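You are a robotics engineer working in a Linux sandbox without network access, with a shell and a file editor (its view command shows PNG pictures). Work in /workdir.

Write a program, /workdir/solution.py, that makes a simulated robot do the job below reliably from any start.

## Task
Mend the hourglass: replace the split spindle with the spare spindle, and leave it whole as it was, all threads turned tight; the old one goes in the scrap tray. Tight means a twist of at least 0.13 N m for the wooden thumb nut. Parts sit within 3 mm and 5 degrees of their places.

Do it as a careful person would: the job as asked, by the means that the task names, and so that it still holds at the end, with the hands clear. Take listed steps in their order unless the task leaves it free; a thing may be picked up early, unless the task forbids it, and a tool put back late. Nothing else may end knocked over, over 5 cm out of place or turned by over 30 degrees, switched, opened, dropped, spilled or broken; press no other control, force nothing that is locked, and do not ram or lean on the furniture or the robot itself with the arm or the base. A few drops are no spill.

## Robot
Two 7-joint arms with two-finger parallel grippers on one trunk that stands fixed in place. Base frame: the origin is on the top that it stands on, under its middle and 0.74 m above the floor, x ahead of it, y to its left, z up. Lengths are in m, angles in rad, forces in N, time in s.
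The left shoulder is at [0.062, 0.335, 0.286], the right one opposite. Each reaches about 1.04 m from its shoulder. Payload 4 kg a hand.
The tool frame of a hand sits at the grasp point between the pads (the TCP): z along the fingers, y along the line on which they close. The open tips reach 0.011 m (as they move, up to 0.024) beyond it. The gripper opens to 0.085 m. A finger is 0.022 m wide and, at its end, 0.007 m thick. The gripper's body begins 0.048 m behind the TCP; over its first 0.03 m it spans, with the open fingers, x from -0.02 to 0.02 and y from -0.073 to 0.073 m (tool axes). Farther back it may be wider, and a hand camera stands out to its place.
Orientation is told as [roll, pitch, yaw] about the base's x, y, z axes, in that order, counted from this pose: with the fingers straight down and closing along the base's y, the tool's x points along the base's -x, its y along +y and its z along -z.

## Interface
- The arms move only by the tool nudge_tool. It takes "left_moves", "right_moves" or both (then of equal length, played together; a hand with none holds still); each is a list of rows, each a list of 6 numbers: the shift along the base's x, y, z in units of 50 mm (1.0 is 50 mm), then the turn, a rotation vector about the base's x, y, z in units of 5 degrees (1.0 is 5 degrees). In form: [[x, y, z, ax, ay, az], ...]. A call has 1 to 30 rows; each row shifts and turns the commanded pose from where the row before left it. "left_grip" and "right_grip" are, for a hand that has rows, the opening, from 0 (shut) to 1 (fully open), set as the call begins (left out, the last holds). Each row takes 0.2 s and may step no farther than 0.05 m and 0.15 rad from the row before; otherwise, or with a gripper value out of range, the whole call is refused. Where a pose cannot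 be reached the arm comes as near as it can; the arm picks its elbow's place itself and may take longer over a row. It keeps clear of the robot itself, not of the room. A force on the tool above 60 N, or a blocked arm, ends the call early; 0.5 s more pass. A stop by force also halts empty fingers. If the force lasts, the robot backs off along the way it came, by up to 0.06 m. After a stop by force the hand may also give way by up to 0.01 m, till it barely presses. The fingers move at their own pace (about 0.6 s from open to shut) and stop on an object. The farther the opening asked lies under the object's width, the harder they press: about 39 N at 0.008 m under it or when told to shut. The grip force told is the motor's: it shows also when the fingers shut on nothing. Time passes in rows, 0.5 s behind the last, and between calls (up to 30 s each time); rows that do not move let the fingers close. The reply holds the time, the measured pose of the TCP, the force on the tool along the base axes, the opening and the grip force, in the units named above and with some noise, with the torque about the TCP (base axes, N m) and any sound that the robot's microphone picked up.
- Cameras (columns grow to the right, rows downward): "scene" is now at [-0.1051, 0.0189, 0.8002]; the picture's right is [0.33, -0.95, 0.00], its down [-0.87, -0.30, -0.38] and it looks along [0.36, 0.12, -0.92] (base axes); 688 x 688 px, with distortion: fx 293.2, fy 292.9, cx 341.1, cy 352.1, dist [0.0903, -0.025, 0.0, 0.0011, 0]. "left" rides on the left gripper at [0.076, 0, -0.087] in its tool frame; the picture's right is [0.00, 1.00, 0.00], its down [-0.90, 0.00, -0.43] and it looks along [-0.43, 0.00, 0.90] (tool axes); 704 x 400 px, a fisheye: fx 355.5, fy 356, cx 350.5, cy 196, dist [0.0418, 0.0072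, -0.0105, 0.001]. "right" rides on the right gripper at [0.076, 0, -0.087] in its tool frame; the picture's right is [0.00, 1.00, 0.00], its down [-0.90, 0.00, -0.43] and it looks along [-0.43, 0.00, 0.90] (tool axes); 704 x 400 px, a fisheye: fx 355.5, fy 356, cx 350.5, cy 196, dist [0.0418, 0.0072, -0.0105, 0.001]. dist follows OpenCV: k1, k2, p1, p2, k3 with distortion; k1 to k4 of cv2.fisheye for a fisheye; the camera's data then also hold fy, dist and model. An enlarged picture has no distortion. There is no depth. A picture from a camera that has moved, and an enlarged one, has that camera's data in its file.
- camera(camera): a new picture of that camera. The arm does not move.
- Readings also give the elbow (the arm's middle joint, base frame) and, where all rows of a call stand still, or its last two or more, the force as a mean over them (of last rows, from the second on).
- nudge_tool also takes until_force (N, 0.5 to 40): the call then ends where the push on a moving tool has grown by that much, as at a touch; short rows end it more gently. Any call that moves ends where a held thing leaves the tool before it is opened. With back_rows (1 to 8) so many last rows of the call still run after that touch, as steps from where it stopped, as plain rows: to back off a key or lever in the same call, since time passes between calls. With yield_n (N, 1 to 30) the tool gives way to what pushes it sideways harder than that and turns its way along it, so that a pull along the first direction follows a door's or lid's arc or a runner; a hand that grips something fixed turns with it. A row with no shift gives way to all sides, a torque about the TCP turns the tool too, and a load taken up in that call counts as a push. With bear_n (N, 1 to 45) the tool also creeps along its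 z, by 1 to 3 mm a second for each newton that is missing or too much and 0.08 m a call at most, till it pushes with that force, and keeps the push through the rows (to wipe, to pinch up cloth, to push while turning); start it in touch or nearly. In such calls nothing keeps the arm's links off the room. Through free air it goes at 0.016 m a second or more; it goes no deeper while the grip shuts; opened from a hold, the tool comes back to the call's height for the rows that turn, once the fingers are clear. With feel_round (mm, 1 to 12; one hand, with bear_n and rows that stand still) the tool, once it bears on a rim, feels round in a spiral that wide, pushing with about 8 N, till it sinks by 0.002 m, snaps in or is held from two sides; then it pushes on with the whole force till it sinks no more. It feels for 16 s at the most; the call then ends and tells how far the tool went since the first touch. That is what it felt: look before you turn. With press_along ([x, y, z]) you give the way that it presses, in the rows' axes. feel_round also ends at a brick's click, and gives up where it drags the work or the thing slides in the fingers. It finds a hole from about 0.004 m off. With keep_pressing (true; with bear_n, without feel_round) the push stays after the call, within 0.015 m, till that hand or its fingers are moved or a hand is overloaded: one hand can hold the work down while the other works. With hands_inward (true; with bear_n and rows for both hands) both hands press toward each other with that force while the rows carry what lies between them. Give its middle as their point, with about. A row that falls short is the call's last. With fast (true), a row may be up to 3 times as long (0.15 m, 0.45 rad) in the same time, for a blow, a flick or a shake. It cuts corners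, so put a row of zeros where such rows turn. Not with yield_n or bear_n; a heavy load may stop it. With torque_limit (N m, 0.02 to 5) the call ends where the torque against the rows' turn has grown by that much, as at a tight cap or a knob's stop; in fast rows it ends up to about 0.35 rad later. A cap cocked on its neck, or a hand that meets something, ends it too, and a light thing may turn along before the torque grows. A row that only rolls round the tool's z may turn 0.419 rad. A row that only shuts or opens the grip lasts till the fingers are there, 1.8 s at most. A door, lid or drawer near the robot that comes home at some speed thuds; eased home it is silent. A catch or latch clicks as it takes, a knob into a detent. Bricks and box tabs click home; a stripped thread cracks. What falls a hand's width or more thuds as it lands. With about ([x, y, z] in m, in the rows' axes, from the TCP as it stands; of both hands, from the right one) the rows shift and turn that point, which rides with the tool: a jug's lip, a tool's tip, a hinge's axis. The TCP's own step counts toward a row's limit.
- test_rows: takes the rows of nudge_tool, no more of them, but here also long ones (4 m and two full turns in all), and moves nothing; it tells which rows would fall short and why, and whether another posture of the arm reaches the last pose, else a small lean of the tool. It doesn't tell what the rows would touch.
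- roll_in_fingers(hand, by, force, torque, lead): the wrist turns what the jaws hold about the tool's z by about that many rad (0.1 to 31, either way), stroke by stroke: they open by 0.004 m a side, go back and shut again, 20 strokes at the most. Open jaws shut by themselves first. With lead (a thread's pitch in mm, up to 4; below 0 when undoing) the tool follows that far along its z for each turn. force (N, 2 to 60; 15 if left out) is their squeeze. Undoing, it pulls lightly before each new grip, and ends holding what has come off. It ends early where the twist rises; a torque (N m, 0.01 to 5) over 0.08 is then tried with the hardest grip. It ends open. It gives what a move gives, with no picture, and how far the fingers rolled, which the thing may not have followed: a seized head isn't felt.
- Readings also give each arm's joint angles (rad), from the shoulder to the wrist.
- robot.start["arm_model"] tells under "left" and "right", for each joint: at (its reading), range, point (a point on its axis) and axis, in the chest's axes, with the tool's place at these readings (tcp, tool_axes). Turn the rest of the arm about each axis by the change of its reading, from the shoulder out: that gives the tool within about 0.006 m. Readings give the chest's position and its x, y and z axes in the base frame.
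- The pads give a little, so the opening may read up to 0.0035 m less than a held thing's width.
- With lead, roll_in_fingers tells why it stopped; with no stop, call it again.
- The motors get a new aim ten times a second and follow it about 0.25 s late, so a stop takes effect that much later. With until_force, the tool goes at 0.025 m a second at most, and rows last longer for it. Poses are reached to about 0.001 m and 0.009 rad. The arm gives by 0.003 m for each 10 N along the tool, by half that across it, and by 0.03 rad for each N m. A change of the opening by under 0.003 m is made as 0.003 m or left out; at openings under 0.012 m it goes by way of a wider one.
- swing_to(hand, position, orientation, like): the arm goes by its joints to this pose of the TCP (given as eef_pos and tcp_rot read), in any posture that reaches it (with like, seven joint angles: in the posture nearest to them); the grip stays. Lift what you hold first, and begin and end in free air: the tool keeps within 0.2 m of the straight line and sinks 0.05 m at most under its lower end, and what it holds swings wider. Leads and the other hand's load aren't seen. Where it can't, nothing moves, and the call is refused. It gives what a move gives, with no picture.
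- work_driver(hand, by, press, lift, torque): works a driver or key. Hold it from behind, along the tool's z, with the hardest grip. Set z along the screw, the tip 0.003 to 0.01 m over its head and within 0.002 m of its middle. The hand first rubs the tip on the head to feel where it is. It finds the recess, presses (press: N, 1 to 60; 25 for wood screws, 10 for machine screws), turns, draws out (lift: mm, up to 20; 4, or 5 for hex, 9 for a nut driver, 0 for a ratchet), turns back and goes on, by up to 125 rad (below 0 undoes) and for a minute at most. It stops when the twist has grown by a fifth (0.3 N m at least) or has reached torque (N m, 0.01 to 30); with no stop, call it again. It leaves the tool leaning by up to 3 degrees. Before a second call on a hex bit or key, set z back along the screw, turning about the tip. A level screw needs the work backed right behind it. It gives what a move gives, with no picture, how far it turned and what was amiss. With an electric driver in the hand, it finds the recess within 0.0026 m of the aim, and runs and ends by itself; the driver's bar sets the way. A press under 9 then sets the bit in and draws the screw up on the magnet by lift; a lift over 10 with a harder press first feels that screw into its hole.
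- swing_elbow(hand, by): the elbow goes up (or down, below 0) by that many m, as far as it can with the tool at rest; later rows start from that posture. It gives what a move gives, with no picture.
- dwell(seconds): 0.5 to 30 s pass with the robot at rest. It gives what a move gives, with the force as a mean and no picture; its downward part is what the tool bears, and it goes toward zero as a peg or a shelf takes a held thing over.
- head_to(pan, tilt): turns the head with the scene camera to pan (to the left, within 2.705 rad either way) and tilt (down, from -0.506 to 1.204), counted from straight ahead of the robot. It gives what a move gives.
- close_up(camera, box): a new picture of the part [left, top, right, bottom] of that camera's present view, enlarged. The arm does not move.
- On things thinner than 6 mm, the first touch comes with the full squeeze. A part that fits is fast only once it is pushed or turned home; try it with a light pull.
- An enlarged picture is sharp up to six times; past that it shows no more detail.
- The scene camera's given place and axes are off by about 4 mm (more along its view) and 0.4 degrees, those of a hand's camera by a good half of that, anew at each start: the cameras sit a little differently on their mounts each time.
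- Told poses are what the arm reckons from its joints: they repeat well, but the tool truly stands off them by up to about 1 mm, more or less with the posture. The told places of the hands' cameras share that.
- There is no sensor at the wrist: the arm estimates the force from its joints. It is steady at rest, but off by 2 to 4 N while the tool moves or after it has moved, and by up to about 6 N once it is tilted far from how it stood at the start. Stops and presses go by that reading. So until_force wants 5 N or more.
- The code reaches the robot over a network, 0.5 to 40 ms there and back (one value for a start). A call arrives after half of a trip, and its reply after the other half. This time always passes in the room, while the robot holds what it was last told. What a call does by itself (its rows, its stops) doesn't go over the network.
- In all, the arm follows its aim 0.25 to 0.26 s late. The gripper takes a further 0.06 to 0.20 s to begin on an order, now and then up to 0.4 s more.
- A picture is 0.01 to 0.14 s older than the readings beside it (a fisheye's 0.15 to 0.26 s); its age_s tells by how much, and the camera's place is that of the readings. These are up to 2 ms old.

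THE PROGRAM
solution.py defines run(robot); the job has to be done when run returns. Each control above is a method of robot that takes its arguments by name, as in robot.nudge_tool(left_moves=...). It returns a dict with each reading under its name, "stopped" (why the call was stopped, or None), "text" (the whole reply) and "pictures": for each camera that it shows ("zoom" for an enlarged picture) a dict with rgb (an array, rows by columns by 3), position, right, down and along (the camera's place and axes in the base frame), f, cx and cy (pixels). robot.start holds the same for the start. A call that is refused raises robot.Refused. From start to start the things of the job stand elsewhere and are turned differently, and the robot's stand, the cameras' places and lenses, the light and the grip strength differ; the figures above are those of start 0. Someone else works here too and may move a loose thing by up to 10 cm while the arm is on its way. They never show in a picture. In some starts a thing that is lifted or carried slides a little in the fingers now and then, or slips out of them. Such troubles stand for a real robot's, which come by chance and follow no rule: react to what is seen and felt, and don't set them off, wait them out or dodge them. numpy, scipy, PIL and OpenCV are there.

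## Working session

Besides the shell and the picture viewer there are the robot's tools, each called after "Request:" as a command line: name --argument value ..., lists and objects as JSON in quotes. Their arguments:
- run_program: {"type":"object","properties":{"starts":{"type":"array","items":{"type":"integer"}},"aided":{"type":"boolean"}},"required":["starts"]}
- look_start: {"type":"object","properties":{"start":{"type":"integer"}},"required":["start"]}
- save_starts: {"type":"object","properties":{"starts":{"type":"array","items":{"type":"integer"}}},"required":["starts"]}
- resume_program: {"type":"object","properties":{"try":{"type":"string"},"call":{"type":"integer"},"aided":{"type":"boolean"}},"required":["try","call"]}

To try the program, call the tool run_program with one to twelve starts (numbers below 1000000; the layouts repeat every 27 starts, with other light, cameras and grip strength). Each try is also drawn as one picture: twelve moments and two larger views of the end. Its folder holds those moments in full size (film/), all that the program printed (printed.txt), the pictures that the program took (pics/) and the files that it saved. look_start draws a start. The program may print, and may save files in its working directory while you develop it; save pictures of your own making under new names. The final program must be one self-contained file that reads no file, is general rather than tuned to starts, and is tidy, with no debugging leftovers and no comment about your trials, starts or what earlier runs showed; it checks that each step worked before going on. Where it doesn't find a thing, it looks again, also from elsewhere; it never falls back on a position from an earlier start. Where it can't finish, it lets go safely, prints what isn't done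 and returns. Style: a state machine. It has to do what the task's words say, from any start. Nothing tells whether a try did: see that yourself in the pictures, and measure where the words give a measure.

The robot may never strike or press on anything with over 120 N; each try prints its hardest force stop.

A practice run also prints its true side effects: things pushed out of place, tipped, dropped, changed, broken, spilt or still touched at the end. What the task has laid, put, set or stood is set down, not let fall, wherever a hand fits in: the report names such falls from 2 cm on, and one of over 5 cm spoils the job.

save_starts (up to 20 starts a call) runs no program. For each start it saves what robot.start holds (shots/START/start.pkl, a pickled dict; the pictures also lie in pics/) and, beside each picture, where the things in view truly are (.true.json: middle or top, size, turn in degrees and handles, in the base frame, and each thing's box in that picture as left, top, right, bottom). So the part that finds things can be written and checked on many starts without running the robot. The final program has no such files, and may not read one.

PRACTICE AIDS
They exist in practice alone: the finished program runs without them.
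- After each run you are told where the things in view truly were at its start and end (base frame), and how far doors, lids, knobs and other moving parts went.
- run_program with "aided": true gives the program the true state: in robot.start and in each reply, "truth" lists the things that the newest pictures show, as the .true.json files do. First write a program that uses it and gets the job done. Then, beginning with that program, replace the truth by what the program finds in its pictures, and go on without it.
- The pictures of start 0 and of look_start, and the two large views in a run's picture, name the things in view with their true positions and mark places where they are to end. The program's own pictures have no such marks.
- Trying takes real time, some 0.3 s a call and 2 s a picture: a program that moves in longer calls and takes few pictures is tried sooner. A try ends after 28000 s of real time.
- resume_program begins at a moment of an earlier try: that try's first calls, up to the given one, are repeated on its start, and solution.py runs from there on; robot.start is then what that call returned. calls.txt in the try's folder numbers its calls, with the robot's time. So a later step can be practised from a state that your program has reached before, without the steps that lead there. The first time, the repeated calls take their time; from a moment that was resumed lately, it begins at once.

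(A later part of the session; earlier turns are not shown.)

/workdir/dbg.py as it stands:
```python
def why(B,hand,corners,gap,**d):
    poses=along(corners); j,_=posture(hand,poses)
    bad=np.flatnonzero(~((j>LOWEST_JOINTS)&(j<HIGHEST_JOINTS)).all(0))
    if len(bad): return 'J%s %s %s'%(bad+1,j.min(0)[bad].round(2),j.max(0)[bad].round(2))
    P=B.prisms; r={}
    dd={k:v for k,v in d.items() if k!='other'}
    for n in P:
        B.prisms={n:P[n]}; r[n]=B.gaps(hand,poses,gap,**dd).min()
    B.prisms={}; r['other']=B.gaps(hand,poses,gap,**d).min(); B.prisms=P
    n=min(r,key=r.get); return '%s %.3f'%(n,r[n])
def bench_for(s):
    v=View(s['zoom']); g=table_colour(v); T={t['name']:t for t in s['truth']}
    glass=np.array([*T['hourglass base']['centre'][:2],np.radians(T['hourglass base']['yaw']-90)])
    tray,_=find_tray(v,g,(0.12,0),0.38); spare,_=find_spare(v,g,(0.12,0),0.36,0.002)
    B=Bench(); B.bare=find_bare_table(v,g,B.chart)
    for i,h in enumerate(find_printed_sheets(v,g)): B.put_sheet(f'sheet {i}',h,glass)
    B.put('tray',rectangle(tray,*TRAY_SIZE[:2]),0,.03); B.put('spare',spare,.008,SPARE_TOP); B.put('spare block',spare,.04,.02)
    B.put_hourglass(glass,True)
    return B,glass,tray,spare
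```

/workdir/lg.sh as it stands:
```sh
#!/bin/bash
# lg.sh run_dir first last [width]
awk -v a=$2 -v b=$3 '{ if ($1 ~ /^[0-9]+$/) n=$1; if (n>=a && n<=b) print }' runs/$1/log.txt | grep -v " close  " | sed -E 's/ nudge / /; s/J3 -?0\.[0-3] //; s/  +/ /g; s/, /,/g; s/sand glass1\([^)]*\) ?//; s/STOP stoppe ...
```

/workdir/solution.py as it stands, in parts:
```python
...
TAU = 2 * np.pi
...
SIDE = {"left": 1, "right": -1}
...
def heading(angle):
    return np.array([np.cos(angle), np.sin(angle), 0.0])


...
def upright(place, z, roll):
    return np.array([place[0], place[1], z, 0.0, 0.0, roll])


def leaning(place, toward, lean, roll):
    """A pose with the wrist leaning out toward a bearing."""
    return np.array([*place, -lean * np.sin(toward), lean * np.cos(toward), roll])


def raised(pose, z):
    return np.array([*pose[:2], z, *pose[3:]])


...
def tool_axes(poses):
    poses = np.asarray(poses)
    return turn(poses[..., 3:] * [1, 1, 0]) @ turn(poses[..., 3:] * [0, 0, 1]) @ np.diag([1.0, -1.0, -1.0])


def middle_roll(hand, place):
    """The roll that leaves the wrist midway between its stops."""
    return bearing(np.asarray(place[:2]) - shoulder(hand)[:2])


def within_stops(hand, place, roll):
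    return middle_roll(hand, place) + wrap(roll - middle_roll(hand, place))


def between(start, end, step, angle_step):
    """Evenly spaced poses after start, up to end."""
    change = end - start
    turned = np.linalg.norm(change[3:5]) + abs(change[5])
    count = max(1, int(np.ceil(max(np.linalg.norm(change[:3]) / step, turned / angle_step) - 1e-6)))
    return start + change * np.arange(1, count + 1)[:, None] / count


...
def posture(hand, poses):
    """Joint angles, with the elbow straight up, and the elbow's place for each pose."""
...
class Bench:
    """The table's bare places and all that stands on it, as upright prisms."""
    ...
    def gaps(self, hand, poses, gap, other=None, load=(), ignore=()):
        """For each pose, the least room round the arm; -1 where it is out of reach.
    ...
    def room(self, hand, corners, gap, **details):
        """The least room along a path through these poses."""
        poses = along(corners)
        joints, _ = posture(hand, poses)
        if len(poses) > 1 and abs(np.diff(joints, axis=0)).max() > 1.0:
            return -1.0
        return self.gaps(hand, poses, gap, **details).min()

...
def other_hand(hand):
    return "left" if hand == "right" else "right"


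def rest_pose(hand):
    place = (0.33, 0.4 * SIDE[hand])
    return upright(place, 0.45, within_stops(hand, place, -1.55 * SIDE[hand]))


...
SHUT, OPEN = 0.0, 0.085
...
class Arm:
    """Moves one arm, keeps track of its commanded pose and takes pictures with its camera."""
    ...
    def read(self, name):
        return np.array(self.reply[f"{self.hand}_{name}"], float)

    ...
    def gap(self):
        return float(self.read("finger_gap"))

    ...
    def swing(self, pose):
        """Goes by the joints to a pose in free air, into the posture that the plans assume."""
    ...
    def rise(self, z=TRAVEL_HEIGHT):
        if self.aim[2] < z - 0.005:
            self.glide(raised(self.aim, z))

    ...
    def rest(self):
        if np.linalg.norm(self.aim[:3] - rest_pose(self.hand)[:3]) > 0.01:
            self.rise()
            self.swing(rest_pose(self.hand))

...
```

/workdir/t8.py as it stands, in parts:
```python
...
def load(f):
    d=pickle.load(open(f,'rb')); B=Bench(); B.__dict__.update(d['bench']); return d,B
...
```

View /workdir/runs/020_start126/film.png

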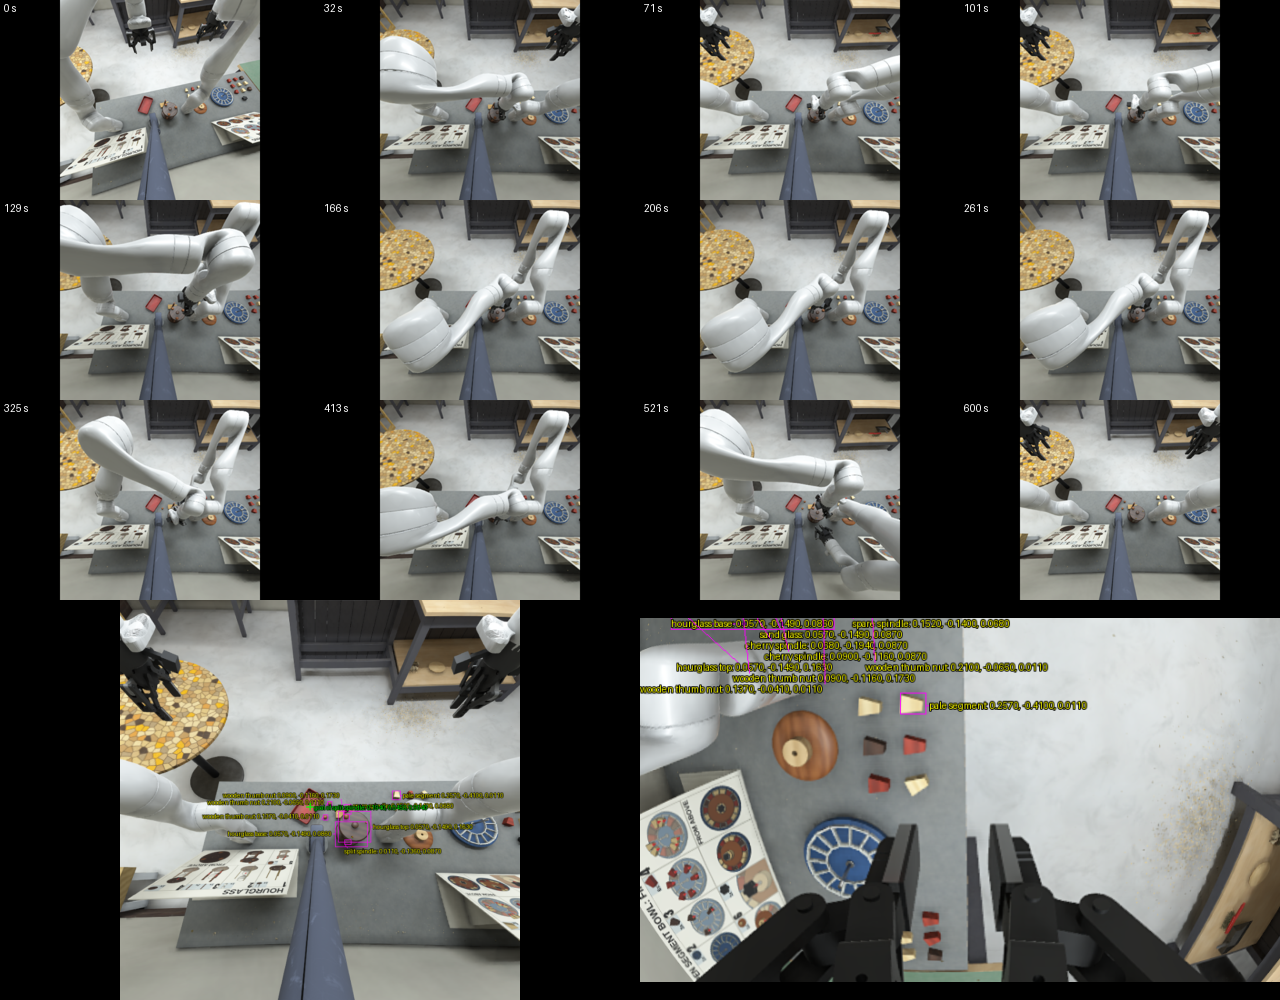

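```bash
cd /workdir; sed -n 366,392p runs/020_start97/log.txt | cut -c1-260; sed -n 392,460p runs/020_start97/log.txt | grep -v '~ ' | cut -c1-260;  sed -n 392,460p runs/020_start97/log.txt | grep '~ fit_out' | cut -c1-200 | head -30;  sed -n 461,487p runs/020_start97/log.txt | cut -c1-260
```

```text
== fit_top 261 t848
== free_top 261 t848
  > freeing left (array([ 0.2  , -0.244,  0.044, -0.12 ,  0.329,  0.349]), array([ 0.014, -0.024,  0.6  ]))
  > freeing right (array([ 0.201, -0.246,  0.044,  0.   ,  0.35 , -0.   ]), array([ 0.014, -0.024,  0.   ]))
262 t862 nudge l n6 [238.6, -38.2, 350.3] r[0.2, -0.1, 155.4] F[-0.6, -1.3, -0.8] Tz-0.08 g27.5/0 J3 0.0   | 
263 t865 swing l n0 [200.5, -244.1, 349.5] r[0.1, -20.1, -160.0] F[-0.3, -0.8, 1.3] Tz0.05 g27.5/0 J3 0.0   | 
264 t868 nudge l n13 [200.5, -244.3, 79.4] r[0.1, -20.1, -160.0] F[-1.7, -0.8, 0.3] Tz0.08 g34.4/0 J3 -0.0   | pale segment3(207,-550,11 y-157 t0)
265 t869 nudge l n1 [200.5, -244.5, 79.2] r[0.1, -20.1, -160.0] F[-1.7, -1.1, 0.6] Tz0.06 g34.4/0 J3 -0.0   | 
266 t869 close   | 
    ~ match_outlines [0.73 0.62] 
    ~ match_outlines [0.73 0.92 0.65 0.88 0.69 0.88] 
    ~ fit_outlines [0.83 0.65 0.77 0.96 0.77 0.96 0.81 0.92] 
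  > see_lying_top [195.7, -247.4, -574.3] 
267 t870 nudge l n2 [199.8, -245.2, 79.4] r[0.1, -20.1, -160.0] F[-1.6, -0.1, 0.1] Tz0.14 g34.4/0 J3 -0.0   | 
268 t872 nudge l n5 [200.3, -245.9, 48.9] r[0.2, -20.1, -160.0] F[-0.7, -0.5, -1.0] Tz0.12 g34.4/0 J3 -0.0   | 
269 t872 nudge l n2 [200.4, -245.9, 44.2] r[0.1, -20.1, -160.0] F[-0.4, -0.6, 0.3] Tz0.17 g34.4/0 J3 -0.0   | 
  > line_up miss [ 0.23 -0.15] tip [0 0 0] aim off [ 0.   0.1 -0.1]
270 t874 nudge l n2 [200.4, -245.9, 44.4] r[0.1, -20.1, -160.0] F[-0.6, -0.1, 0.6] Tz0.15 g26.4/38 J3 -0.0   | 
271 t876 nudge l n8 [200.8, -246.1, 64.4] r[0.2, -20.1, -160.0] F[-0.3, -0.5, -1.9] Tz0.05 g26.4/38 J3 -0.0 until_force=12   | top1(198,-247,35 y57 t0)
272 t879 nudge l n11 [213.2, -266.7, 99.9] r[-0.1, -20.3, -125.5] F[-2.0, -0.8, -1.6] Tz0.22 g26.4/38 J3 0.1   | top1(211,-269,71 y92 t0)
273 t881 nudge l n7 [213.4, -265.7, 60.6] r[-0.1, -20.3, -125.5] F[-0.4, -0.2, -1.1] Tz0.18 g26.4/38 J3 0.1   | top1(212,-268,32 y92 t0)
274 t885 nudge l n25 [213.2, -266.6, 44.2] r[0.0, -20.3, -125.6] F[-0.7, -0.4, 0.9] Tz0.21 g26.4/38 J3 0.1 until_force=5 STOP stopped in row 19 (left hand): the force on the tool changed by as much as was asked; the commanded pose now lies on the row's line, a
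275 t886 nudge l n2 [213.2, -266.6, 44.1] r[0.0, -20.3, -125.6] F[-0.7, -0.6, 0.8] Tz0.21 g40.8/0 J3 0.1   | 
276 t889 nudge l n12 [213.3, -265.8, 349.8] r[0.0, -20.3, -125.6] F[-2.0, -1.1, -0.6] Tz0.08 g40.8/0 J3 0.2   | 
== fit_top 276 t889
277 t896 swing l n0 [197.0, -16.7, 350.0] r[0.0, 0.1, 123.6] F[-0.2, -1.3, 0.7] Tz-0.08 g40.8/0 J3 -0.0   | 
278 t899 nudge l n8 [197.0, -17.8, 224.6] r[0.0, 0.1, 123.7] F[-0.7, 0.7, 0.5] Tz0.04 g85.1/0 J3 -0.1   | 
278 t899 nudge l n8 [197.0, -17.8, 224.6] r[0.0, 0.1, 123.7] F[-0.7, 0.7, 0.5] Tz0.04 g85.1/0 J3 -0.1   | 
279 t899 nudge l n1 [196.9, -17.7, 225.0] r[0.1, 0.1, 123.6] F[-0.4, 0.6, 0.4] Tz0.03 g85.1/0 J3 -0.1   | 
280 t899 close   | 
  > see_hourglass  [196.0, -18.2, -458.5]
281 t901 nudge l n6 [196.9, -17.6, 350.1] r[0.1, 0.1, 123.6] F[0.5, -0.3, 0.2] Tz0.05 g85.1/0 J3 -0.1   | 
282 t905 swing l n0 [210.2, -269.6, 350.4] r[0.1, 0.0, 149.8] F[-0.9, 0.3, 1.6] Tz0.1 g85.1/0 J3 0.1   | 
283 t908 nudge l n13 [210.0, -269.4, 77.6] r[0.1, 0.0, 149.8] F[-0.4, -0.9, -0.9] Tz0.02 g85.1/0 J3 -0.0   | top1(231,-333,16 y89 t0)
284 t909 nudge l n1 [210.0, -269.6, 77.9] r[0.2, 0.0, 149.8] F[-0.7, -0.8, -0.9] Tz0.03 g85.1/0 J3 -0.0   | 
285 t909 close   | 
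286 t910 nudge l n2 [201.4, -265.0, 90.4] r[0.2, 0.0, 149.8] F[0.5, -0.9, 0.4] Tz-0.01 g85.1/0 J3 -0.0   | 
287 t911 nudge l n1 [201.5, -264.9, 90.1] r[0.2, 0.0, 149.8] F[0.3, -1.0, 0.5] Tz-0.02 g85.1/0 J3 -0.0   | 
288 t911 close   | 
289 t913 nudge l n2 [217.2, -273.8, 107.7] r[0.2, 0.0, 149.8] F[0.4, -0.3, 1.2] Tz-0.04 g85.1/0 J3 -0.0   | 
290 t914 nudge l n1 [217.0, -273.8, 107.9] r[0.2, 0.0, 149.8] F[0.2, -0.3, 1.5] Tz-0.04 g85.1/0 J3 -0.0   | 
291 t914 close   | 
!! fit_top the top is not where it was
    ~ fit_outlines [0.17 0.19 0.27 0.46 0.02 0.06 0.25 0.31] 
    ~ fit_outlines [0.19 0.17 0.04 0.   0.02 0.04 0.29 0.31] 
    ~ fit_outlines [0.15 0.17 0.08 0.35 0.1  0.   0.12 0.02] 
    ~ fit_outlines [0.19 0.12 0.04 0.08 0.04 0.15 0.21 0.31] 
    ~ fit_outlines [0.19 0.21 0.25 0.08 0.1  0.15 0.06 0.19] 
    ~ fit_outlines [0.19 0.21 0.31 0.31 0.17 0.12 0.35 0.15] 
    ~ fit_outlines [0.19 0.17 0.15 0.19 0.1  0.08 0.06 0.08] 
    ~ fit_outlines [0.04 0.12 0.23 0.38 0.1  0.1  0.27 0.35] 
    ~ fit_outlines [0.08 0.1  0.12 0.   0.08 0.19 0.33 0.19] 
    ~ fit_outlines [0.12 0.17 0.   0.   0.1  0.1  0.19 0.12] 
    ~ fit_outlines [0.04 0.15 0.04 0.12 0.1  0.46 0.29 0.23] 
    ~ fit_outlines [0.08 0.1  0.   0.15 0.06 0.12 0.23 0.29] 
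    ~ fit_outlines [0.06 0.17 0.15 0.12 0.15 0.42 0.25 0.15] 
    ~ fit_outlines [0.06 0.08 0.   0.   0.08 0.04 0.12 0.33] 
    ~ fit_outlines [0.02 0.15 0.04 0.02 0.   0.   0.1  0.04] 
    ~ fit_outlines [0.06 0.19 0.   0.08 0.12 0.06 0.21 0.12] 
    ~ fit_outlines [0.12 0.23 0.33 0.23 0.04 0.08 0.29 0.27] 
    ~ fit_outlines [0.1  0.21 0.04 0.04 0.04 0.12 0.19 0.21] 
    ~ fit_outlines [0.15 0.27 0.17 0.15 0.04 0.1  0.06 0.  ] 
    ~ fit_outlines [0.12 0.21 0.17 0.1  0.02 0.   0.1  0.15] 
    ~ fit_outlines [0.06 0.25 0.12 0.19 0.15 0.1  0.04 0.21] 
    ~ fit_outlines [0.08 0.17 0.29 0.29 0.21 0.02 0.29 0.23] 
    ~ fit_outlines [0.12 0.27 0.15 0.23 0.19 0.12 0.04 0.19] 
    ~ fit_outlines [0.06 0.19 0.35 0.33 0.23 0.02 0.29 0.19] 
== recover 291 t914
292 t915 nudge l n1 [216.9, -273.8, 107.8] r[0.2, 0.0, 149.8] F[0.2, -0.3, 1.3] Tz-0.04 g85.1/0 J3 -0.0   | 
293 t918 nudge l n10 [217.2, -273.4, 350.4] r[0.2, 0.0, 149.8] F[-0.1, -0.4, 0.2] Tz0.01 g85.1/0 J3 -0.0   | 
294 t918 nudge r n1 [330.2, -400.4, 450.3] r[-0.1, 0.0, -91.3] F[-0.3, 1.3, 1.4] Tz-0.11 g85.1/0 J3 0.1   | 
== survey 294 t918
295 t926 swing l n0 [329.6, 400.0, 449.9] r[-0.1, 0.2, 91.3] F[0.3, -0.6, -0.2] Tz0.04 g85.1/0 J3 0.0   | 
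296 t928 head_   | 
297 t928 camer   | 
298 t928 close   | 
    ~ find_hourglass 0.0 [90.5, -74.2, 100.0]
    ~ find_tray 0.89 [91.0, 206.5, 0.0]
    ~ find_lying_top 0.78 [234.0, -328.0]
    ~ find_lying_nut 0.43 [235.4, 112.1]
    ~ find_lying_nut 0.5 [34.0, -103.0]
    ~ find_lying_nut 0.5 [261.3, -150.0]
== fit_top 298 t928
299 t936 swing l n0 [195.8, -18.0, 349.4] r[-0.2, -0.1, 111.3] F[-0.7, 0.8, -0.7] Tz-0.11 g85.1/0 J3 -0.0   | 
300 t938 nudge l n8 [195.6, -17.9, 224.9] r[-0.1, -0.1, 111.3] F[-0.3, -0.5, 0.6] Tz-0.08 g85.1/0 J3 0.0   | 
301 t939 nudge l n1 [195.6, -17.9, 225.2] r[-0.1, 0.0, 111.4] F[-0.2, -0.7, 0.8] Tz-0.09 g85.1/0 J3 0.0   | 
302 t939 close   | 
    ~ find_hourglass 0.81 [196.0, -18.2, -458.5]
    ~ match_outlines [0.88 0.88 0.88] 
  > see_hourglass  [195.9, -17.8, -452.6]
303 t941 nudge l n6 [196.1, -18.4, 350.5] r[-0.1, 0.0, 111.4] F[-0.9, -1.0, -0.1] Tz-0.01 g85.1/0 J3 -0.0   | 
303 swing_to REFUSED it found no way there; nothing moved
!! fit_top Traceback (most recent call last):
  File "solution.py", line 1946, in f
```

```bash
cd /workdir; grep -l test_rows *.py runs/*/solution.py 2>/dev/null | head; grep -rh "fall short\|falls short\|fell short" runs/00*/printed.txt runs/01[0-3]*/printed.txt 2>/dev/null | cut -c1-400 | head -8; cat build.sh; cat mock.py | head -70; cat allmock.sh; cat ed.py
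```

```text
runs/005_start0/solution.py
runs/011_start0/solution.py
right hand would fall short: row 9, 10, 11, 12 (row 9: joint 6 at its end (1 is at the shoulder); short by 0.009 m and 0.052 rad; no clear posture reaches the last pose from here; it does with the tool turned by [0.07, -0.017, -0.524] rad about the base axes)
0.06 0 left hand would fall short: row 2 (row 2: the arm would meet the robot's body; short by 0.008 m and 0.0 rad; no clear posture reac
#!/bin/bash
# build.sh final | dev [checkpoint]      (MID=1: extra survey before fit_spare)
cd /workdir
cat src/*.py > solution.py
if [ "$1" = dev ]; then cat dev.py >> solution.py; echo "RESUME='$2'; MIDSURVEY=${MID:-0}" >> solution.py; fi
python3 -m py_compile solution.py && wc -l solution.py
# dry run of the whole state machine on a surveyed layout; hand vision is stubbed.  mock.py START [split]
import sys,os,re,pickle,time,numpy as np
from ld import *
K=int(sys.argv[1]); SPLIT=int(sys.argv[2]) if len(sys.argv)>2 else None
S=layouts()[K]; start=pickle.load(open('shots/%d/start.pkl'%(K%27),'rb'))
src=open('solution.py').read(); d='/tmp/mock/%d'%K
os.makedirs(d,exist_ok=True); os.chdir(d); os.system('rm -f %s/*'%d)
exec(src)
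base=[t for t in S['truth'] if t['name']=='hourglass base'][0]
class R:
    class Refused(Exception): pass
    def __init__(s):
        s.start={**start,'truth':S['truth']}; s.t=0; s.stop=None
        s.p={h:np.array(start[h+'_eef_pos'],float) for h in SIDE}; s.R={h:Rotation.from_euler('xyz',start[h+'_tcp_rot']) for h in SIDE}; s.g={h:.085 for h in SIDE}; s.f={h:0 for h in SIDE}
    def rep(s,stop=None,**k):
        r=dict(start); r.update(time_s=s.t,stopped=stop,text='',truth=S['truth'],**k)
        for h in SIDE:
            r[h+'_eef_pos']=s.p[h].tolist(); r[h+'_tcp_rot']=s.R[h].as_euler('xyz').tolist(); r[h+'_finger_gap']=s.g[h]; r[h+'_gripper_force']=s.f[h]
            A=s.R[h].as_matrix()@np.diag([-1.,1,-1]); hg=np.cross(UP,-A[:,2]); n=np.linalg.norm(hg); l=hg*np.arctan2(n,-A[2,2])/max(n,1e-9)
            r[h+'_joint angles']=posture(h,np.array([[*s.p[h],*l[:2],bearing(turn(l).T@A[:,0])]]))[0][0].tolist()
        return r
    def nudge_tool(s,**k):
        stop=None
        for h in SIDE:
            rows=k.get(h+'_moves')
            if rows is None: continue
            assert 1<=len(rows)<=30
            if h+'_grip' in k:
                assert 0<=k[h+'_grip']<=1; g=k[h+'_grip']*.085; tag=_L[0].tag; tilted=s.R[h].apply([0,0,1])[2]<.9
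                w=.0145 if (tilted and 'free' not in tag) or tag in('pull_split','fit_spare') else .0212 if tag in('unscrew','screw_on','set_nut','free_nut') else .0255
                s.g[h]=max(g,w); s.f[h]=20*(g<w)
            for r in rows:
                r=np.array(r); assert np.linalg.norm(r[:3])<=1.0001
                a=np.radians(5*r[3:]); z=s.R[h].apply([0,0,1])
                assert np.linalg.norm(a)<=.15 or (np.linalg.norm(np.cross(a,z))<.01 and np.linalg.norm(r[:3])<.02),(r,z)
                s.p[h]=s.p[h]+r[:3]*.05; s.R[h]=Rotation.from_rotvec(a)*s.R[h]
            if k.get('until_force')==5 and len(rows)<30: stop='the force on the tool changed by as much as was asked'; s.p[h]=s.p[h]+[0,0,.003]
            if k.get('torque_limit'): stop='the torque grew by the amount asked'
            s.t+=.2*len(rows)+.5
        return s.rep(stop)
    def swing_to(s,hand,position,orientation,like):
        s.p[hand]=np.array(position); s.R[hand]=Rotation.from_euler('xyz',orientation); s.t+=3; return s.rep()
    def head_to(s,**k): return s.rep()
    def roll_in_fingers(s,hand,**k): s.g[hand]=.03; s.f[hand]=0; s.t+=10; return {**s.rep(),'text':'the twist at the wrist rose to the torque asked for'}
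    def camera(s,camera): return dict(text='',pictures={'scene':S['scene']})
    def close_up(s,camera,box):
        assert box[2]>box[0] and box[3]>box[1],box
        return dict(text='',pictures={'zoom':S['zoom'] if camera=='scene' else S['views'][0][0]})
def cc(self,arm): arm.grey=table_colour(self.overviews[0]); self.place_hourglass(np.array([*base['centre'][:2],np.radians(base['yaw']-90)]))
Job.calibrate_camera=cc
_fh=find_hourglass
find_hourglass=lambda v,g,guess,half,step,nuts=(0,1,2):_fh(v,g,guess,half,step,nuts) if _L[0].tag=='survey' else (guess.copy(),1.)
match_outlines=lambda v,parts,guess,spans:(parts(guess),(np.array(guess,float),np.ones(3)))[1]
fit_outlines=lambda sights,guess,spread,start=None:(sights(np.array(guess)),(np.array(guess,float),np.ones(8)))[1]
_ft=find_tray; find_tray=lambda v,g,m,h:_ft(v,g,m,h) if h>.3 else (m.copy(),1.)
_fs=find_spare; find_spare=lambda v,g,m,h,s:_fs(v,g,m,h,s) if h>.3 else (m.copy(),1.)
_nm=nut_marks; bump=lambda ch:1-np.linalg.norm(ch.xy-ch.xy.mean((0,1)),axis=2)
nut_marks=lambda v,g,ch,f:_nm(v,g,ch,f) if ch.step>.001 else bump(ch)
_rm=rod_marks; rod_marks=lambda v,g,ch:_rm(v,g,ch) if ch.step>.001 else bump(ch)
tray_filling=lambda *a:.2; find_lying_top=lambda v,g,n,gl:(n[:2],1.); find_lying_nut=lambda v,g,n,o:(n[:2],1.)
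find_split=lambda *a:(SPLIT or 0,1.)
out=[]
def tell(name,f):
    fn=globals()[name]
    def g(*a,**k): r=fn(*a,**k); out.append(f(r) if r else name[5:7]+'-'); return r
    globals()[name]=g
tell('plan_hold',lambda p:'[H%s m%.1f spin%.0f %s]'%(p['hand'][0],p['merit']-2*len(p['nuts']),np.degrees(p['spin']),''.join(map(str,p['nuts']))))
for n in 'pulling fetching capping lifting setting'.split(): tell('plan_'+n,lambda p,n=n:'%s%s%d'%(n[:2],p['hand'][0].upper(),p['merit']*1000))
t0=time.time(); run(R()); print(K%27,' '.join(out),'%.0fs'%(time.time()-t0))
#!/bin/bash
export OMP_NUM_THREADS=1
printf '%s\n' "$@" | xargs -P2 -I{} sh -c 'python3 mock.py {} 2>&1 | grep -v "^end \|is mended" | uniq | tail -3 | cut -c1-330'
def sub(f,a,b,n=1):
    s=open('/workdir/src/'+f).read(); assert s.count(a)>=1,(f,a)
    if n==1: assert s.count(a)==1,(f,a,s.count(a))
    open('/workdir/src/'+f,'w').write(s.replace(a,b))
def cut(f,a,b,new):
    s=open('/workdir/src/'+f).read(); i=s.index(a); j=s.index(b,i) if b else len(s)
    open('/workdir/src/'+f,'w').write(s[:i]+new+s[j:])
```

```bash
cd /workdir; python3 tight.py 020 | cut -c1-220 | head -60; grep -h -A0 'freeing' runs/020_*/log.txt | wc -l; grep -c 'STOP' runs/020_*/log.txt
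```

```text
start109 nut2 R21(3.159 T) R24(0.017 T) end 24 z 173
start109 nut3 R17(2.129 T) R23(0.017 T) end 23 z 173
start109 nut1 R23(2.601 T) R27(0.017 T) end 27 z 173
start112 nut2 R9(2.129 T) R21(0.297 T) end 21 z 173
start112 nut3 R12(2.129 T) R21(0.017 T) end 21 z 173
start112 nut1 R19(2.129 T) R28(0.035 T) end 28 z 173
start127 nut3 R6(2.129 T) R13(0.157 T) end 13 z 173
start127 nut1 R22(2.548 T) R26(0.454 T) end 26 z 173
start127 nut2 R16(2.566 T) R20(0.314 T) end 20 z 173
start131 nut3 R12(3.037 T) R22(0.436 T) end 22 z 173
start131 nut1 R23(3.037 T) R28(0.471 T) end 28 z 173
start131 nut2 R24(3.037 T) R28(0.436 T) end 28 z 173
start57 nut2 R25(4.503 
) R8(0.209 T) R22(0.017 T) end 22 z 173
start57 nut3 R20(2.234 T) R25(0.017 T) end 25 z 173
start57 nut1 R21(2.548 T) R20(0.035 T) end 20 z 173
35
runs/020_start109/log.txt:18
runs/020_start112/log.txt:17
runs/020_start114/log.txt:4
runs/020_start126/log.txt:3
runs/020_start127/log.txt:17
runs/020_start131/log.txt:17
runs/020_start57/log.txt:16
runs/020_start97/log.txt:6
```

```bash
cd /workdir; grep -h -o "heard: [a-z, ]*" runs/01[89]_*/log.txt runs/020_*/log.txt | sort | uniq -c; grep -n 'roll_' runs/020_start127/log.txt | head -3 | cut -c1-100; n=$(grep -n 'roll_' runs/020_start127/log.txt | head -1 | cut -d' ' -f1 | cut -d: -f2); ./lg.sh 020_start127 $((n-2)) $((n+9)) 230; cat tight.py
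```

```text
      3 heard: thud, thud
683:485 t1348 roll_ l n0 [156.7, 6.6, 188.9] r[0.0, -0.2, 170.8] F[0.0, -0.5, -1.9] Tz0.01 g31.9/0 J
688:490 t1368 roll_ l n0 [158.4, 6.2, 188.8] r[0.1, 0.1, -114.1] F[0.0, 0.7, -2.8] Tz-0.02 g31.9/0 J
717:515 t1498 roll_ l n0 [140.2, -67.4, 188.8] r[0.0, -0.1, 153.3] F[0.1, -0.1, -1.6] Tz-0.04 g31.9/
483 l n29 [156.3,4.6,189.5] r[-35.0] F[0.4,0.1,-0.7] Tz0.02 g20.9/20 J3 -1.0 | cherry1(140,-74,87 y-161 t0) top1(171,-39,163 y-161 t0) nut2(217,-47,178 y70 t0) nut3(155,6,173 y-53 t0)
484 l n29 [156.0,4.9,189.4] r[-101.8] F[0.2,-0.6,-1.7] Tz-0.08 g34.1/0 | base1(171,-38,86 y-161 t0) nut2(217,-47,178 y69 t0)
485 roll_ l n0 [156.7,6.6,188.9] r[170.8] F[0.0,-0.5,-1.9] Tz0.01 g31.9/0 STOP the twist at the wrist rose to the torque asked for ['fingers rolled: 2.129','strokes: 3','stopped: the twist at the wrist rose to the torque asked for
486 l n11 [157.0,7.2,189.3] r[-101.8] F[0.1,-0.2,-2.9] Tz-0.07 g35.3/0
487 l n2 [157.0,6.6,188.6] r[-101.8] F[-0.5,0.0,-2.6] Tz0.04 g21.1/18
488 l n7 [156.5,6.6,188.6] r[-141.8] F[-0.1,0.0,-2.3] Tz0.03 g21.1/18 | base1(172,-35,86 y-165 t0) cherry1(138,-68,87 y-166 t0) spare1(160,10,87 y-21 t0) top1(172,-36,163 y-166 t0) nut1(138,-68,178 y-129 t0) nut2(217,-48,178 y65 t
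489 l n6 [157.3,6.5,188.9] r[-101.4] F[1.0,0.2,-2.2] Tz-0.05 g34.1/0 | base1(172,-35,86 y-166 t0) top1(172,-35,163 y-166 t0) nut3(160,11,173 y161 t0)
490 roll_ l n0 [158.4,6.2,188.8] r[-114.1] F[0.0,0.7,-2.8] Tz-0.02 g31.9/0 STOP the twist at the wrist rose to the torque asked for ['fingers rolled: 0.157','strokes: 2','stopped: the twist at the wrist rose to the torque asked fo
491 l n4 [158.4,6.3,188.6] r[-101.8] F[0.7,-0.7,-2.3] Tz-0.05 g34.8/0
492 l n3 [158.6,6.3,225.5] r[-101.9] F[0.5,-0.9,-2.9] Tz0.05 g34.8/0
== screw_on 492 t1370
493 l n6 [158.4,7.2,350.1] r[-101.9] F[0.8,-0.1,-1.5] Tz0.01 g34.8/0
494 swing l n0 [141.7,-75.2,350.5] r[-106.5] F[1.4,0.5,-1.4] Tz0.03 g34.8/0 | nut2(217,-48,178 y65 t0)
import sys,re,glob
for run in sorted(glob.glob(f'runs/{sys.argv[1]}*')):
    st={}; rows=[]; state=''
    for l in open(run+'/log.txt'):
        if l.startswith('=='):
            if state=='screw_on' and rows:
                P=rows[-1][1]; key=min((k for k in st if k.startswith('nut')),key=lambda k:(st[k][0]-P[0])**2+(st[k][1]-P[1])**2)
                rel=lambda s:(s[key][3]-s['base1'][3])
                o=[]; r0=rel(rows[0][2]); 
                seen=False
                for n,P,s,l2 in rows:
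                    if 'roll_' in l2: seen=True; o.append('R%d(%s %s)'%((r0-rel(s)+180)%360-180,re.search(r'rolled: ([\d.]+)',l2).group(1),'T' if 'rose to the torque' in l2 else l2[l2.find("'stopped"):][:50]))
                    elif 'torque_limit' in l2:
                        m=re.search(r'row (\d+)',l2); o.append('t%d(row%s g%s)'%((r0-rel(s)+180)%360-180,m and m.group(1),re.search(r' g[\d.]+/(\d+)',l2).group(1)))
                print(run[9:],key,*o,'end',(r0-rel(st)+180)%360-180,'z',st[key][2])
            state=l.split()[1]; rows=[]
        m=re.match(r'(\d+) t\d+ (\w+)',l)
        if not m: continue
        for nm,x,y,z,yaw,t in re.findall(r'(\w+)\((-?\d+),(-?\d+),(-?\d+) y(-?\d+) t(\w+)\)',l): st[nm]=(int(x),int(y),int(z),int(yaw),t)
        p=re.search(r' n(\d+) \[(.*?)\]',l)
        if p: rows.append((int(m.group(1)),eval(p.group(2)),dict(st),l))
```

```bash
cd /workdir; for r in 109 112 127 131 57; do echo -n "$r: "; grep -A3 'roll_' runs/020_start$r/log.txt | grep ' n2 ' | grep -o 'g2[0-9.]*/[0-9]*' | tr '\n' ' '; echo -n ' light: '; grep -B2 'roll_' runs/020_start$r/log.txt | grep -v roll_ | grep -E ' n(2[0-9]|30) ' | grep -o 'g2[0-9.]*/[0-9]*' | tr '\n' ' ';  echo -n ' shut: '; grep -o 'g2[01][0-9.]*/[34][0-9]' runs/020_start$r/log.txt | head -3 | tr '\n' ' '; echo; done; cat exp_torque.py | head -40
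```

```text
109: g21.2/18 g21.6/18 g21.2/18  light: g20.8/17 g20.8/18 g20.8/18  shut: g21.2/37 g20.8/37 g20.8/37 
112: g21.3/23 g21.7/23 g21.3/22  light: g21.3/17 g21.7/19 g20.7/19  shut: g21.3/39 g20.7/40 g21.3/40 
127: g21.1/18 g21.6/18 g22.1/21  light: g20.9/20 g20.9/21 g21.1/21  shut: g21.1/35 g20.9/36 g21.1/36 
131: g21.2/23 g21.2/23 g21.2/24  light: g20.8/18 g21.2/18 g21.2/18  shut: g21.6/41 g20.8/41 g21.2/41 
57: g20.7/31 g21.1/18 g21.1/18 g21.1/18  light: g21.1/18 g21.8/17 g20.7/17  shut: g21.8/31 g20.7/31 g21.1/32 

def _rel(L,place):
    nut=min((t for t in L.truth if 'nut' in t['name']),key=lambda t:np.linalg.norm(np.array(t['centre'][:2])-place[:2]))
    base=[t for t in L.truth if t['name']=='hourglass base'][0]
    return (nut['yaw']-base['yaw']+180)%360-180
def _experiment(self):
    arm,k,rod,low,high=self.nut_work(); helper=self.other_arm(arm); L=self.robot; mid=(low+high)/2
    arm.travel(upright(rod,LOOK_HEIGHT,mid),NUT_CLEAR)
    arm.pick(self.see_nut(arm,rod),PLATE_TOP+NUT_GRIP,NUT_WIDTH)
    out=open('torque.txt','w'); r0=_rel(L,rod)
    def note(tag):
        r=L.dwell(seconds=1.5); arm.reply=r
        print(tag,'%.1f'%np.degrees(arm.pose()[5]-mid),(_rel(L,rod)-r0+180)%360-180,r[arm.hand+'_wrist_torque'][2],r[helper.hand+'_wrist_torque'][2],*r[helper.hand+'_ft_force'][:2],r[arm.hand+'_gripper_force'],r[arm.hand+'_finger_gap'],file=out,flush=True)
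    def sweep(tag,step,n):
        for i in range(n):
            arm.follow([moved(arm.aim,roll=step/2),moved(arm.aim,roll=step)]); note(tag)
    note('start')
    sweep('undo',0.05,12)
    sweep('hard',-0.05,26)
    arm.grip(NUT_CLEAR); note('open'); note('open')
    arm.grip(SHUT); note('shut')
    sweep('undo',0.05,18)
    arm.grip(NUT_CLEAR); arm.grip(NUT_LIGHT)
    sweep('light',-0.05,18)
    arm.grip(NUT_CLEAR); note('open'); note('open')
    arm.rise(); self.let_go()
    return State.DONE
Job.unscrew=_experiment
```

```bash
cd /workdir; cat > exp_self.py <<'E'

import pickle,time
def run(robot):
    rng=np.random.default_rng(int(abs(robot.start['left_eef_pos'][0])*1e5)); arms={h:Arm(robot,h) for h in SIDE}; B=Bench(); out=[]; t0=time.time()
    for a in arms.values(): a.rise(); 
    for h in ('left','right'): arms[h].swing(rest_pose(h))
    for trial in range(14):
        hh=('right','left')[trial%2]; w=arms[other_hand(hh)]; h=arms[hh]
        w.rest(); h.rest()
        if trial>=2:
            while True:
                place=np.array([rng.uniform(.05,.28),SIDE[hh]*rng.uniform(-.15,.2),0.33]); toward=rng.uniform(0,TAU)
                P=leaning(place,toward,rng.uniform(.77,1.05),within_stops(hh,place+.25*heading(toward),toward))
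                if B.gaps(hh,P,.03,other=rest_pose(w.hand))[0]>.03 and posture(hh,P[None])[1][0,0]>-.05: break
            try: h.swing(P)
            except Exception as e: print(e); continue
        other=h.aim.copy(); oj=h.read('joint angles')
        place=(.3,.3*SIDE[w.hand]); 
        n=0
        while n<(60 if trial<2 else 25):
            z=rng.uniform(.03,.35) if trial<2 else other[2]+rng.uniform(-.05,.25)
            c=np.array([.2,SIDE[hh]*.25]) if trial<2 else other[:2]
            place=c+rng.uniform(-.16,.16,2)
            end=upright(place,z,middle_roll(w.hand,place)+rng.uniform(-2.5,2.5))
            top=raised(end,z+.16)
            g=B.gaps(w.hand,[top,end],OPEN,other=other)
            if not(g[0]>0.0 and -.06<g[1]<.015) or B.gaps(w.hand,[top,end],OPEN).min()<.02: continue
            mid=upright((.3,.15*SIDE[w.hand]),max(.5,top[2]),(w.aim[5]+top[5])/2)
            if B.room(w.hand,[w.aim,mid,raised(top,mid[2]),top],OPEN,other=other)<0: n+=.01; continue
            path=np.vstack([w.aim,between(w.aim,mid,1,1.2),between(mid,raised(top,mid[2]),1,1.2),top,between(top,end,.0081,1)])
            axes=tool_axes(path); turns=Rotation.from_matrix(axes[1:]@axes[:-1].transpose(0,2,1)).as_rotvec()
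            rows=np.hstack([np.diff(path[:,:3],axis=0)/.05,np.degrees(turns)/5]).round(6)
            try: r=robot.test_rows(**{w.hand+'_moves':rows.tolist()})
            except robot.Refused as e: print(e); n+=1; continue
            out.append(dict(hand=w.hand,other=other,oj=oj,ogap=h.gap(),path=path,text=r['text'],trial=trial)); n+=1
        pickle.dump(out,open('self.pkl','wb'))
        if time.time()-t0>700: break
    print(len(out),time.time()-t0)
E
cat src/a_* src/b_* src/e_* src/f_* src/g_* exp_self.py > solution.py; python3 -m py_compile solution.py
```

```text
(no output)
```

Request:
run_program --starts '[1,12]' --aided true

```text
start 1: the program ran to its end; ended at 6 s after 2 calls; force stops 0; side effects: none; picture: runs/021_start1/film.png
truly, at the start (base frame, m): hourglass base middle [0.169, 0.033, 0.086], turned -106.0 degrees; sand glass middle [0.169, 0.033, 0.087], turned -106.0 degrees; cherry spindle middle [0.18, -0.013, 0.087], turned -106.0 degrees; cherry spindle middle [0.202, 0.065, 0.087], turned -106.0 degrees; spare spindle middle [0.098, 0.14, 0.068], turned -90.0 degrees; hourglass top middle [0.169, 0.033, 0.162], turned -106.0 degrees; wooden thumb nut middle [0.18, -0.013, 0.173], turned -106.0 degrees; wooden thumb nut middle [0.202, 0.065, 0.173], turned -106.0 degrees; wooden thumb nut middle [0.123, 0.046, 0.173], turned -106.0 degrees; split spindle middle [0.123, 0.046, 0.087], turned -106.0 degrees; scrap tray top [0.108, -0.21, 0.004], turned 0.0 degrees; hourglass leaflet middle [0.418, -0.086, 0.133], turned -75.0 degrees
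truly, at the end (base frame, m): hourglass base middle [0.169, 0.033, 0.086], turned -106.0 degrees; sand glass middle [0.169, 0.033, 0.087], turned -106.0 degrees; cherry spindle middle [0.18, -0.013, 0.087], turned -106.0 degrees; cherry spindle middle [0.202, 0.065, 0.087], turned -106.0 degrees; spare spindle middle [0.098, 0.14, 0.068], turned -90.0 degrees; hourglass top middle [0.169, 0.033, 0.162], turned -106.0 degrees; wooden thumb nut middle [0.18, -0.013, 0.173], turned -106.0 degrees; wooden thumb nut middle [0.202, 0.065, 0.173], turned -106.0 degrees; wooden thumb nut middle [0.123, 0.046, 0.173], turned -106.0 degrees; split spindle middle [0.123, 0.046, 0.087], turned -106.0 degrees; scrap tray top [0.108, -0.21, 0.004], turned 0.0 degrees
0 786.9922790527344

start 12: the program ran to its end; ended at 16 s after 2 calls; force stops 0; side effects: none; picture: runs/021_start12/film.png
truly, at the start (base frame, m): hourglass base middle [0.165, -0.075, 0.086], turned -84.0 degrees; sand glass middle [0.165, -0.075, 0.087], turned -84.0 degrees; cherry spindle middle [0.193, -0.113, 0.087], turned -84.0 degrees; cherry spindle middle [0.185, -0.032, 0.087], turned -84.0 degrees; spare spindle middle [0.098, 0.14, 0.068], turned -90.0 degrees; hourglass top middle [0.165, -0.075, 0.162], turned -84.0 degrees; wooden thumb nut middle [0.193, -0.113, 0.173], turned -84.0 degrees; wooden thumb nut middle [0.185, -0.032, 0.173], turned -84.0 degrees; wooden thumb nut middle [0.119, -0.08, 0.173], turned -84.0 degrees; split spindle middle [0.119, -0.08, 0.087], turned -84.0 degrees; scrap tray top [0.108, -0.21, 0.004], turned 0.0 degrees; hourglass leaflet middle [0.41, -0.196, 0.133], turned -102.0 degrees
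truly, at the end (base frame, m): hourglass base middle [0.165, -0.075, 0.086], turned -84.0 degrees; sand glass middle [0.165, -0.075, 0.087], turned -84.0 degrees; cherry spindle middle [0.193, -0.113, 0.087], turned -84.0 degrees; cherry spindle middle [0.185, -0.032, 0.087], turned -84.0 degrees; spare spindle middle [0.098, 0.14, 0.068], turned -90.0 degrees; hourglass top middle [0.165, -0.075, 0.162], turned -84.0 degrees; wooden thumb nut middle [0.193, -0.113, 0.173], turned -84.0 degrees; wooden thumb nut middle [0.185, -0.032, 0.173], turned -84.0 degrees; wooden thumb nut middle [0.119, -0.08, 0.173], turned -84.0 degrees; split spindle middle [0.119, -0.08, 0.087], turned -84.0 degrees; scrap tray top [0.108, -0.21, 0.004], turned 0.0 degrees; hourglass leaflet middle [0.41, -0.196, 0.133], turned -102.0 degrees
0 772.3541293144226
```

```bash
cd /workdir; export OMP_NUM_THREADS=1; cat > t23.py <<'E'
from t8 import *
B=Bench()
for h in SIDE:
    print(rest_pose(h),B.gaps(h,rest_pose(h),OPEN,other=rest_pose(other_hand(h))),why(B,h,[rest_pose(h)]*2,OPEN))
rng=np.random.default_rng(0); import collections; C=collections.Counter()
hh='right'; w='left'; other=rest_pose(hh)
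for i in range(150):
    z=rng.uniform(.03,.35); place=np.array([.2,-.25])+rng.uniform(-.16,.16,2)
    end=upright(place,z,middle_roll(w,place)+rng.uniform(-2.5,2.5)); top=raised(end,z+.16)
    g=B.gaps(w,[top,end],OPEN,other=other)
    C[(g[0]>0,-.06<g[1]<.015,B.gaps(w,[top,end],OPEN).min()>.02)]+=1
print(C)
E
time python3 t23.py
```

```text
[ 0.33  0.4   0.45  0.    0.   -1.55] [0.15051287] wall 1 0.151
[ 0.33 -0.4   0.45  0.    0.    1.55] [0.15051287] wall 1 0.151
Counter({(np.False_, np.False_, np.False_): 59, (np.True_, np.False_, np.True_): 50, (np.False_, np.True_, np.False_): 27, (np.True_, np.True_, np.True_): 8, (np.False_, np.False_, np.True_): 4, (np.False_, np.True_, np.True_): 1, (np.True_, np.False_, np.False_): 1})
real	0m0.665s
user	0m0.540s
sys	0m0.057s
```

```bash
cd /workdir; export OMP_NUM_THREADS=1; sed -i 's/mid=upright((.3,.15\*SIDE\[w.hand\]),max(.5,top\[2\]),/mid=upright((.3,.15*SIDE[w.hand]),max(.3,top[2]),/; s/top=raised(end,z+.16)/top=moved(end,(.04*(trial<2)*rng.uniform(-1,1),.13*SIDE[w.hand]*(1 if trial<2 else rng.uniform(0,1)),.0)); top[2]+=np.sqrt(max(.14**2-np.sum((top-end)[:2]**2),0))/; s/n+=.01; continue/n+=.05; continue/; s/if time.time()-t0>700: break/if time.time()-t0>400: break/' exp_self.py
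cat src/a_* src/b_* src/e_* src/f_* src/g_* exp_self.py > solution.py
cat > t24.py <<'E'
import pickle,os
exec(open('solution.py').read()); os.chdir('/tmp')
st=pickle.load(open('/workdir/shots/1/start.pkl','rb'))
class R:
    start=st
    class Refused(Exception): pass
    def test_rows(s,**k): 
        assert len(list(k.values())[0])<=30; return dict(text='')
def sw(self,p): self.aim=p.copy()
Arm.swing=sw; Arm.rise=lambda s:0
run(R())
import collections; print(collections.Counter(o['trial'] for o in pickle.load(open('self.pkl','rb'))))
E
timeout 500 python3 t24.py
```

```text
392 27.976747512817383
Counter({0: 60, 1: 60, 3: 25, 6: 25, 7: 25, 8: 25, 9: 25, 10: 25, 11: 25, 12: 25, 13: 25, 2: 24, 5: 23})
```

Request:
run_program --starts '[1,12]' --aided true

```text
start 1: the program ran to its end; ended at 214 s after 428 calls; force stops 0; side effects: none; picture: runs/022_start1/film.png
truly, at the start (base frame, m): hourglass base middle [0.169, 0.033, 0.086], turned -106.0 degrees; sand glass middle [0.169, 0.033, 0.087], turned -106.0 degrees; cherry spindle middle [0.18, -0.013, 0.087], turned -106.0 degrees; cherry spindle middle [0.202, 0.065, 0.087], turned -106.0 degrees; spare spindle middle [0.098, 0.14, 0.068], turned -90.0 degrees; hourglass top middle [0.169, 0.033, 0.162], turned -106.0 degrees; wooden thumb nut middle [0.18, -0.013, 0.173], turned -106.0 degrees; wooden thumb nut middle [0.202, 0.065, 0.173], turned -106.0 degrees; wooden thumb nut middle [0.123, 0.046, 0.173], turned -106.0 degrees; split spindle middle [0.123, 0.046, 0.087], turned -106.0 degrees; scrap tray top [0.108, -0.21, 0.004], turned 0.0 degrees; hourglass leaflet middle [0.418, -0.086, 0.133], turned -75.0 degrees
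truly, at the end (base frame, m): hourglass base middle [0.169, 0.033, 0.086], turned -106.0 degrees; sand glass middle [0.169, 0.033, 0.087], turned -106.0 degrees; cherry spindle middle [0.18, -0.013, 0.087], turned -106.0 degrees; cherry spindle middle [0.202, 0.065, 0.087], turned -106.0 degrees; spare spindle middle [0.098, 0.14, 0.068], turned -90.0 degrees; hourglass top middle [0.169, 0.033, 0.162], turned -106.0 degrees; wooden thumb nut middle [0.18, -0.013, 0.173], turned -106.0 degrees; wooden thumb nut middle [0.202, 0.065, 0.173], turned -106.0 degrees; wooden thumb nut middle [0.123, 0.046, 0.173], turned -106.0 degrees; split spindle middle [0.123, 0.046, 0.087], turned -106.0 degrees; scrap tray top [0.108, -0.21, 0.004], turned 0.0 degrees; hourglass leaflet middle [0.418, -0.086, 0.133], turned -75.0 degrees; scrap tray middle [0.108, -0.21, 0.015], turned 0.0 degrees
392 178.39722728729248

start 12: the program ran to its end; ended at 212 s after 456 calls; force stops 0; side effects: none; picture: runs/022_start12/film.png
truly, at the start (base frame, m): hourglass base middle [0.165, -0.075, 0.086], turned -84.0 degrees; sand glass middle [0.165, -0.075, 0.087], turned -84.0 degrees; cherry spindle middle [0.193, -0.113, 0.087], turned -84.0 degrees; cherry spindle middle [0.185, -0.032, 0.087], turned -84.0 degrees; spare spindle middle [0.098, 0.14, 0.068], turned -90.0 degrees; hourglass top middle [0.165, -0.075, 0.162], turned -84.0 degrees; wooden thumb nut middle [0.193, -0.113, 0.173], turned -84.0 degrees; wooden thumb nut middle [0.185, -0.032, 0.173], turned -84.0 degrees; wooden thumb nut middle [0.119, -0.08, 0.173], turned -84.0 degrees; split spindle middle [0.119, -0.08, 0.087], turned -84.0 degrees; scrap tray top [0.108, -0.21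, 0.004], turned 0.0 degrees; hourglass leaflet middle [0.41, -0.196, 0.133], turned -102.0 degrees
truly, at the end (base frame, m): hourglass base middle [0.165, -0.075, 0.086], turned -84.0 degrees; sand glass middle [0.165, -0.075, 0.087], turned -84.0 degrees; cherry spindle middle [0.193, -0.113, 0.087], turned -84.0 degrees; cherry spindle middle [0.185, -0.032, 0.087], turned -84.0 degrees; spare spindle middle [0.098, 0.14, 0.068], turned -90.0 degrees; hourglass top middle [0.165, -0.075, 0.162], turned -84.0 degrees; wooden thumb nut middle [0.193, -0.113, 0.173], turned -84.0 degrees; wooden thumb nut middle [0.185, -0.032, 0.173], turned -84.0 degrees; wooden thumb nut middle [0.119, -0.08, 0.173], turned -84.0 degrees; split spindle middle [0.119, -0.08, 0.087], turned -84.0 degrees; scrap tray top [0.108, -0.21, 0.004], turned 0.0 degrees; pale segment middle [0.063, 0.41, 0.011], turned -7.0 degrees; hourglass leaflet middle [0.41, -0.196, 0.133], turned -102.0 degrees; pale segment middle [-0.007, 0.41, 0.011], turned -8.0 degrees; bowl foot middle [0.203, 0.475, 0.02], turned -90.0 degrees
420 160.20860886573792
```

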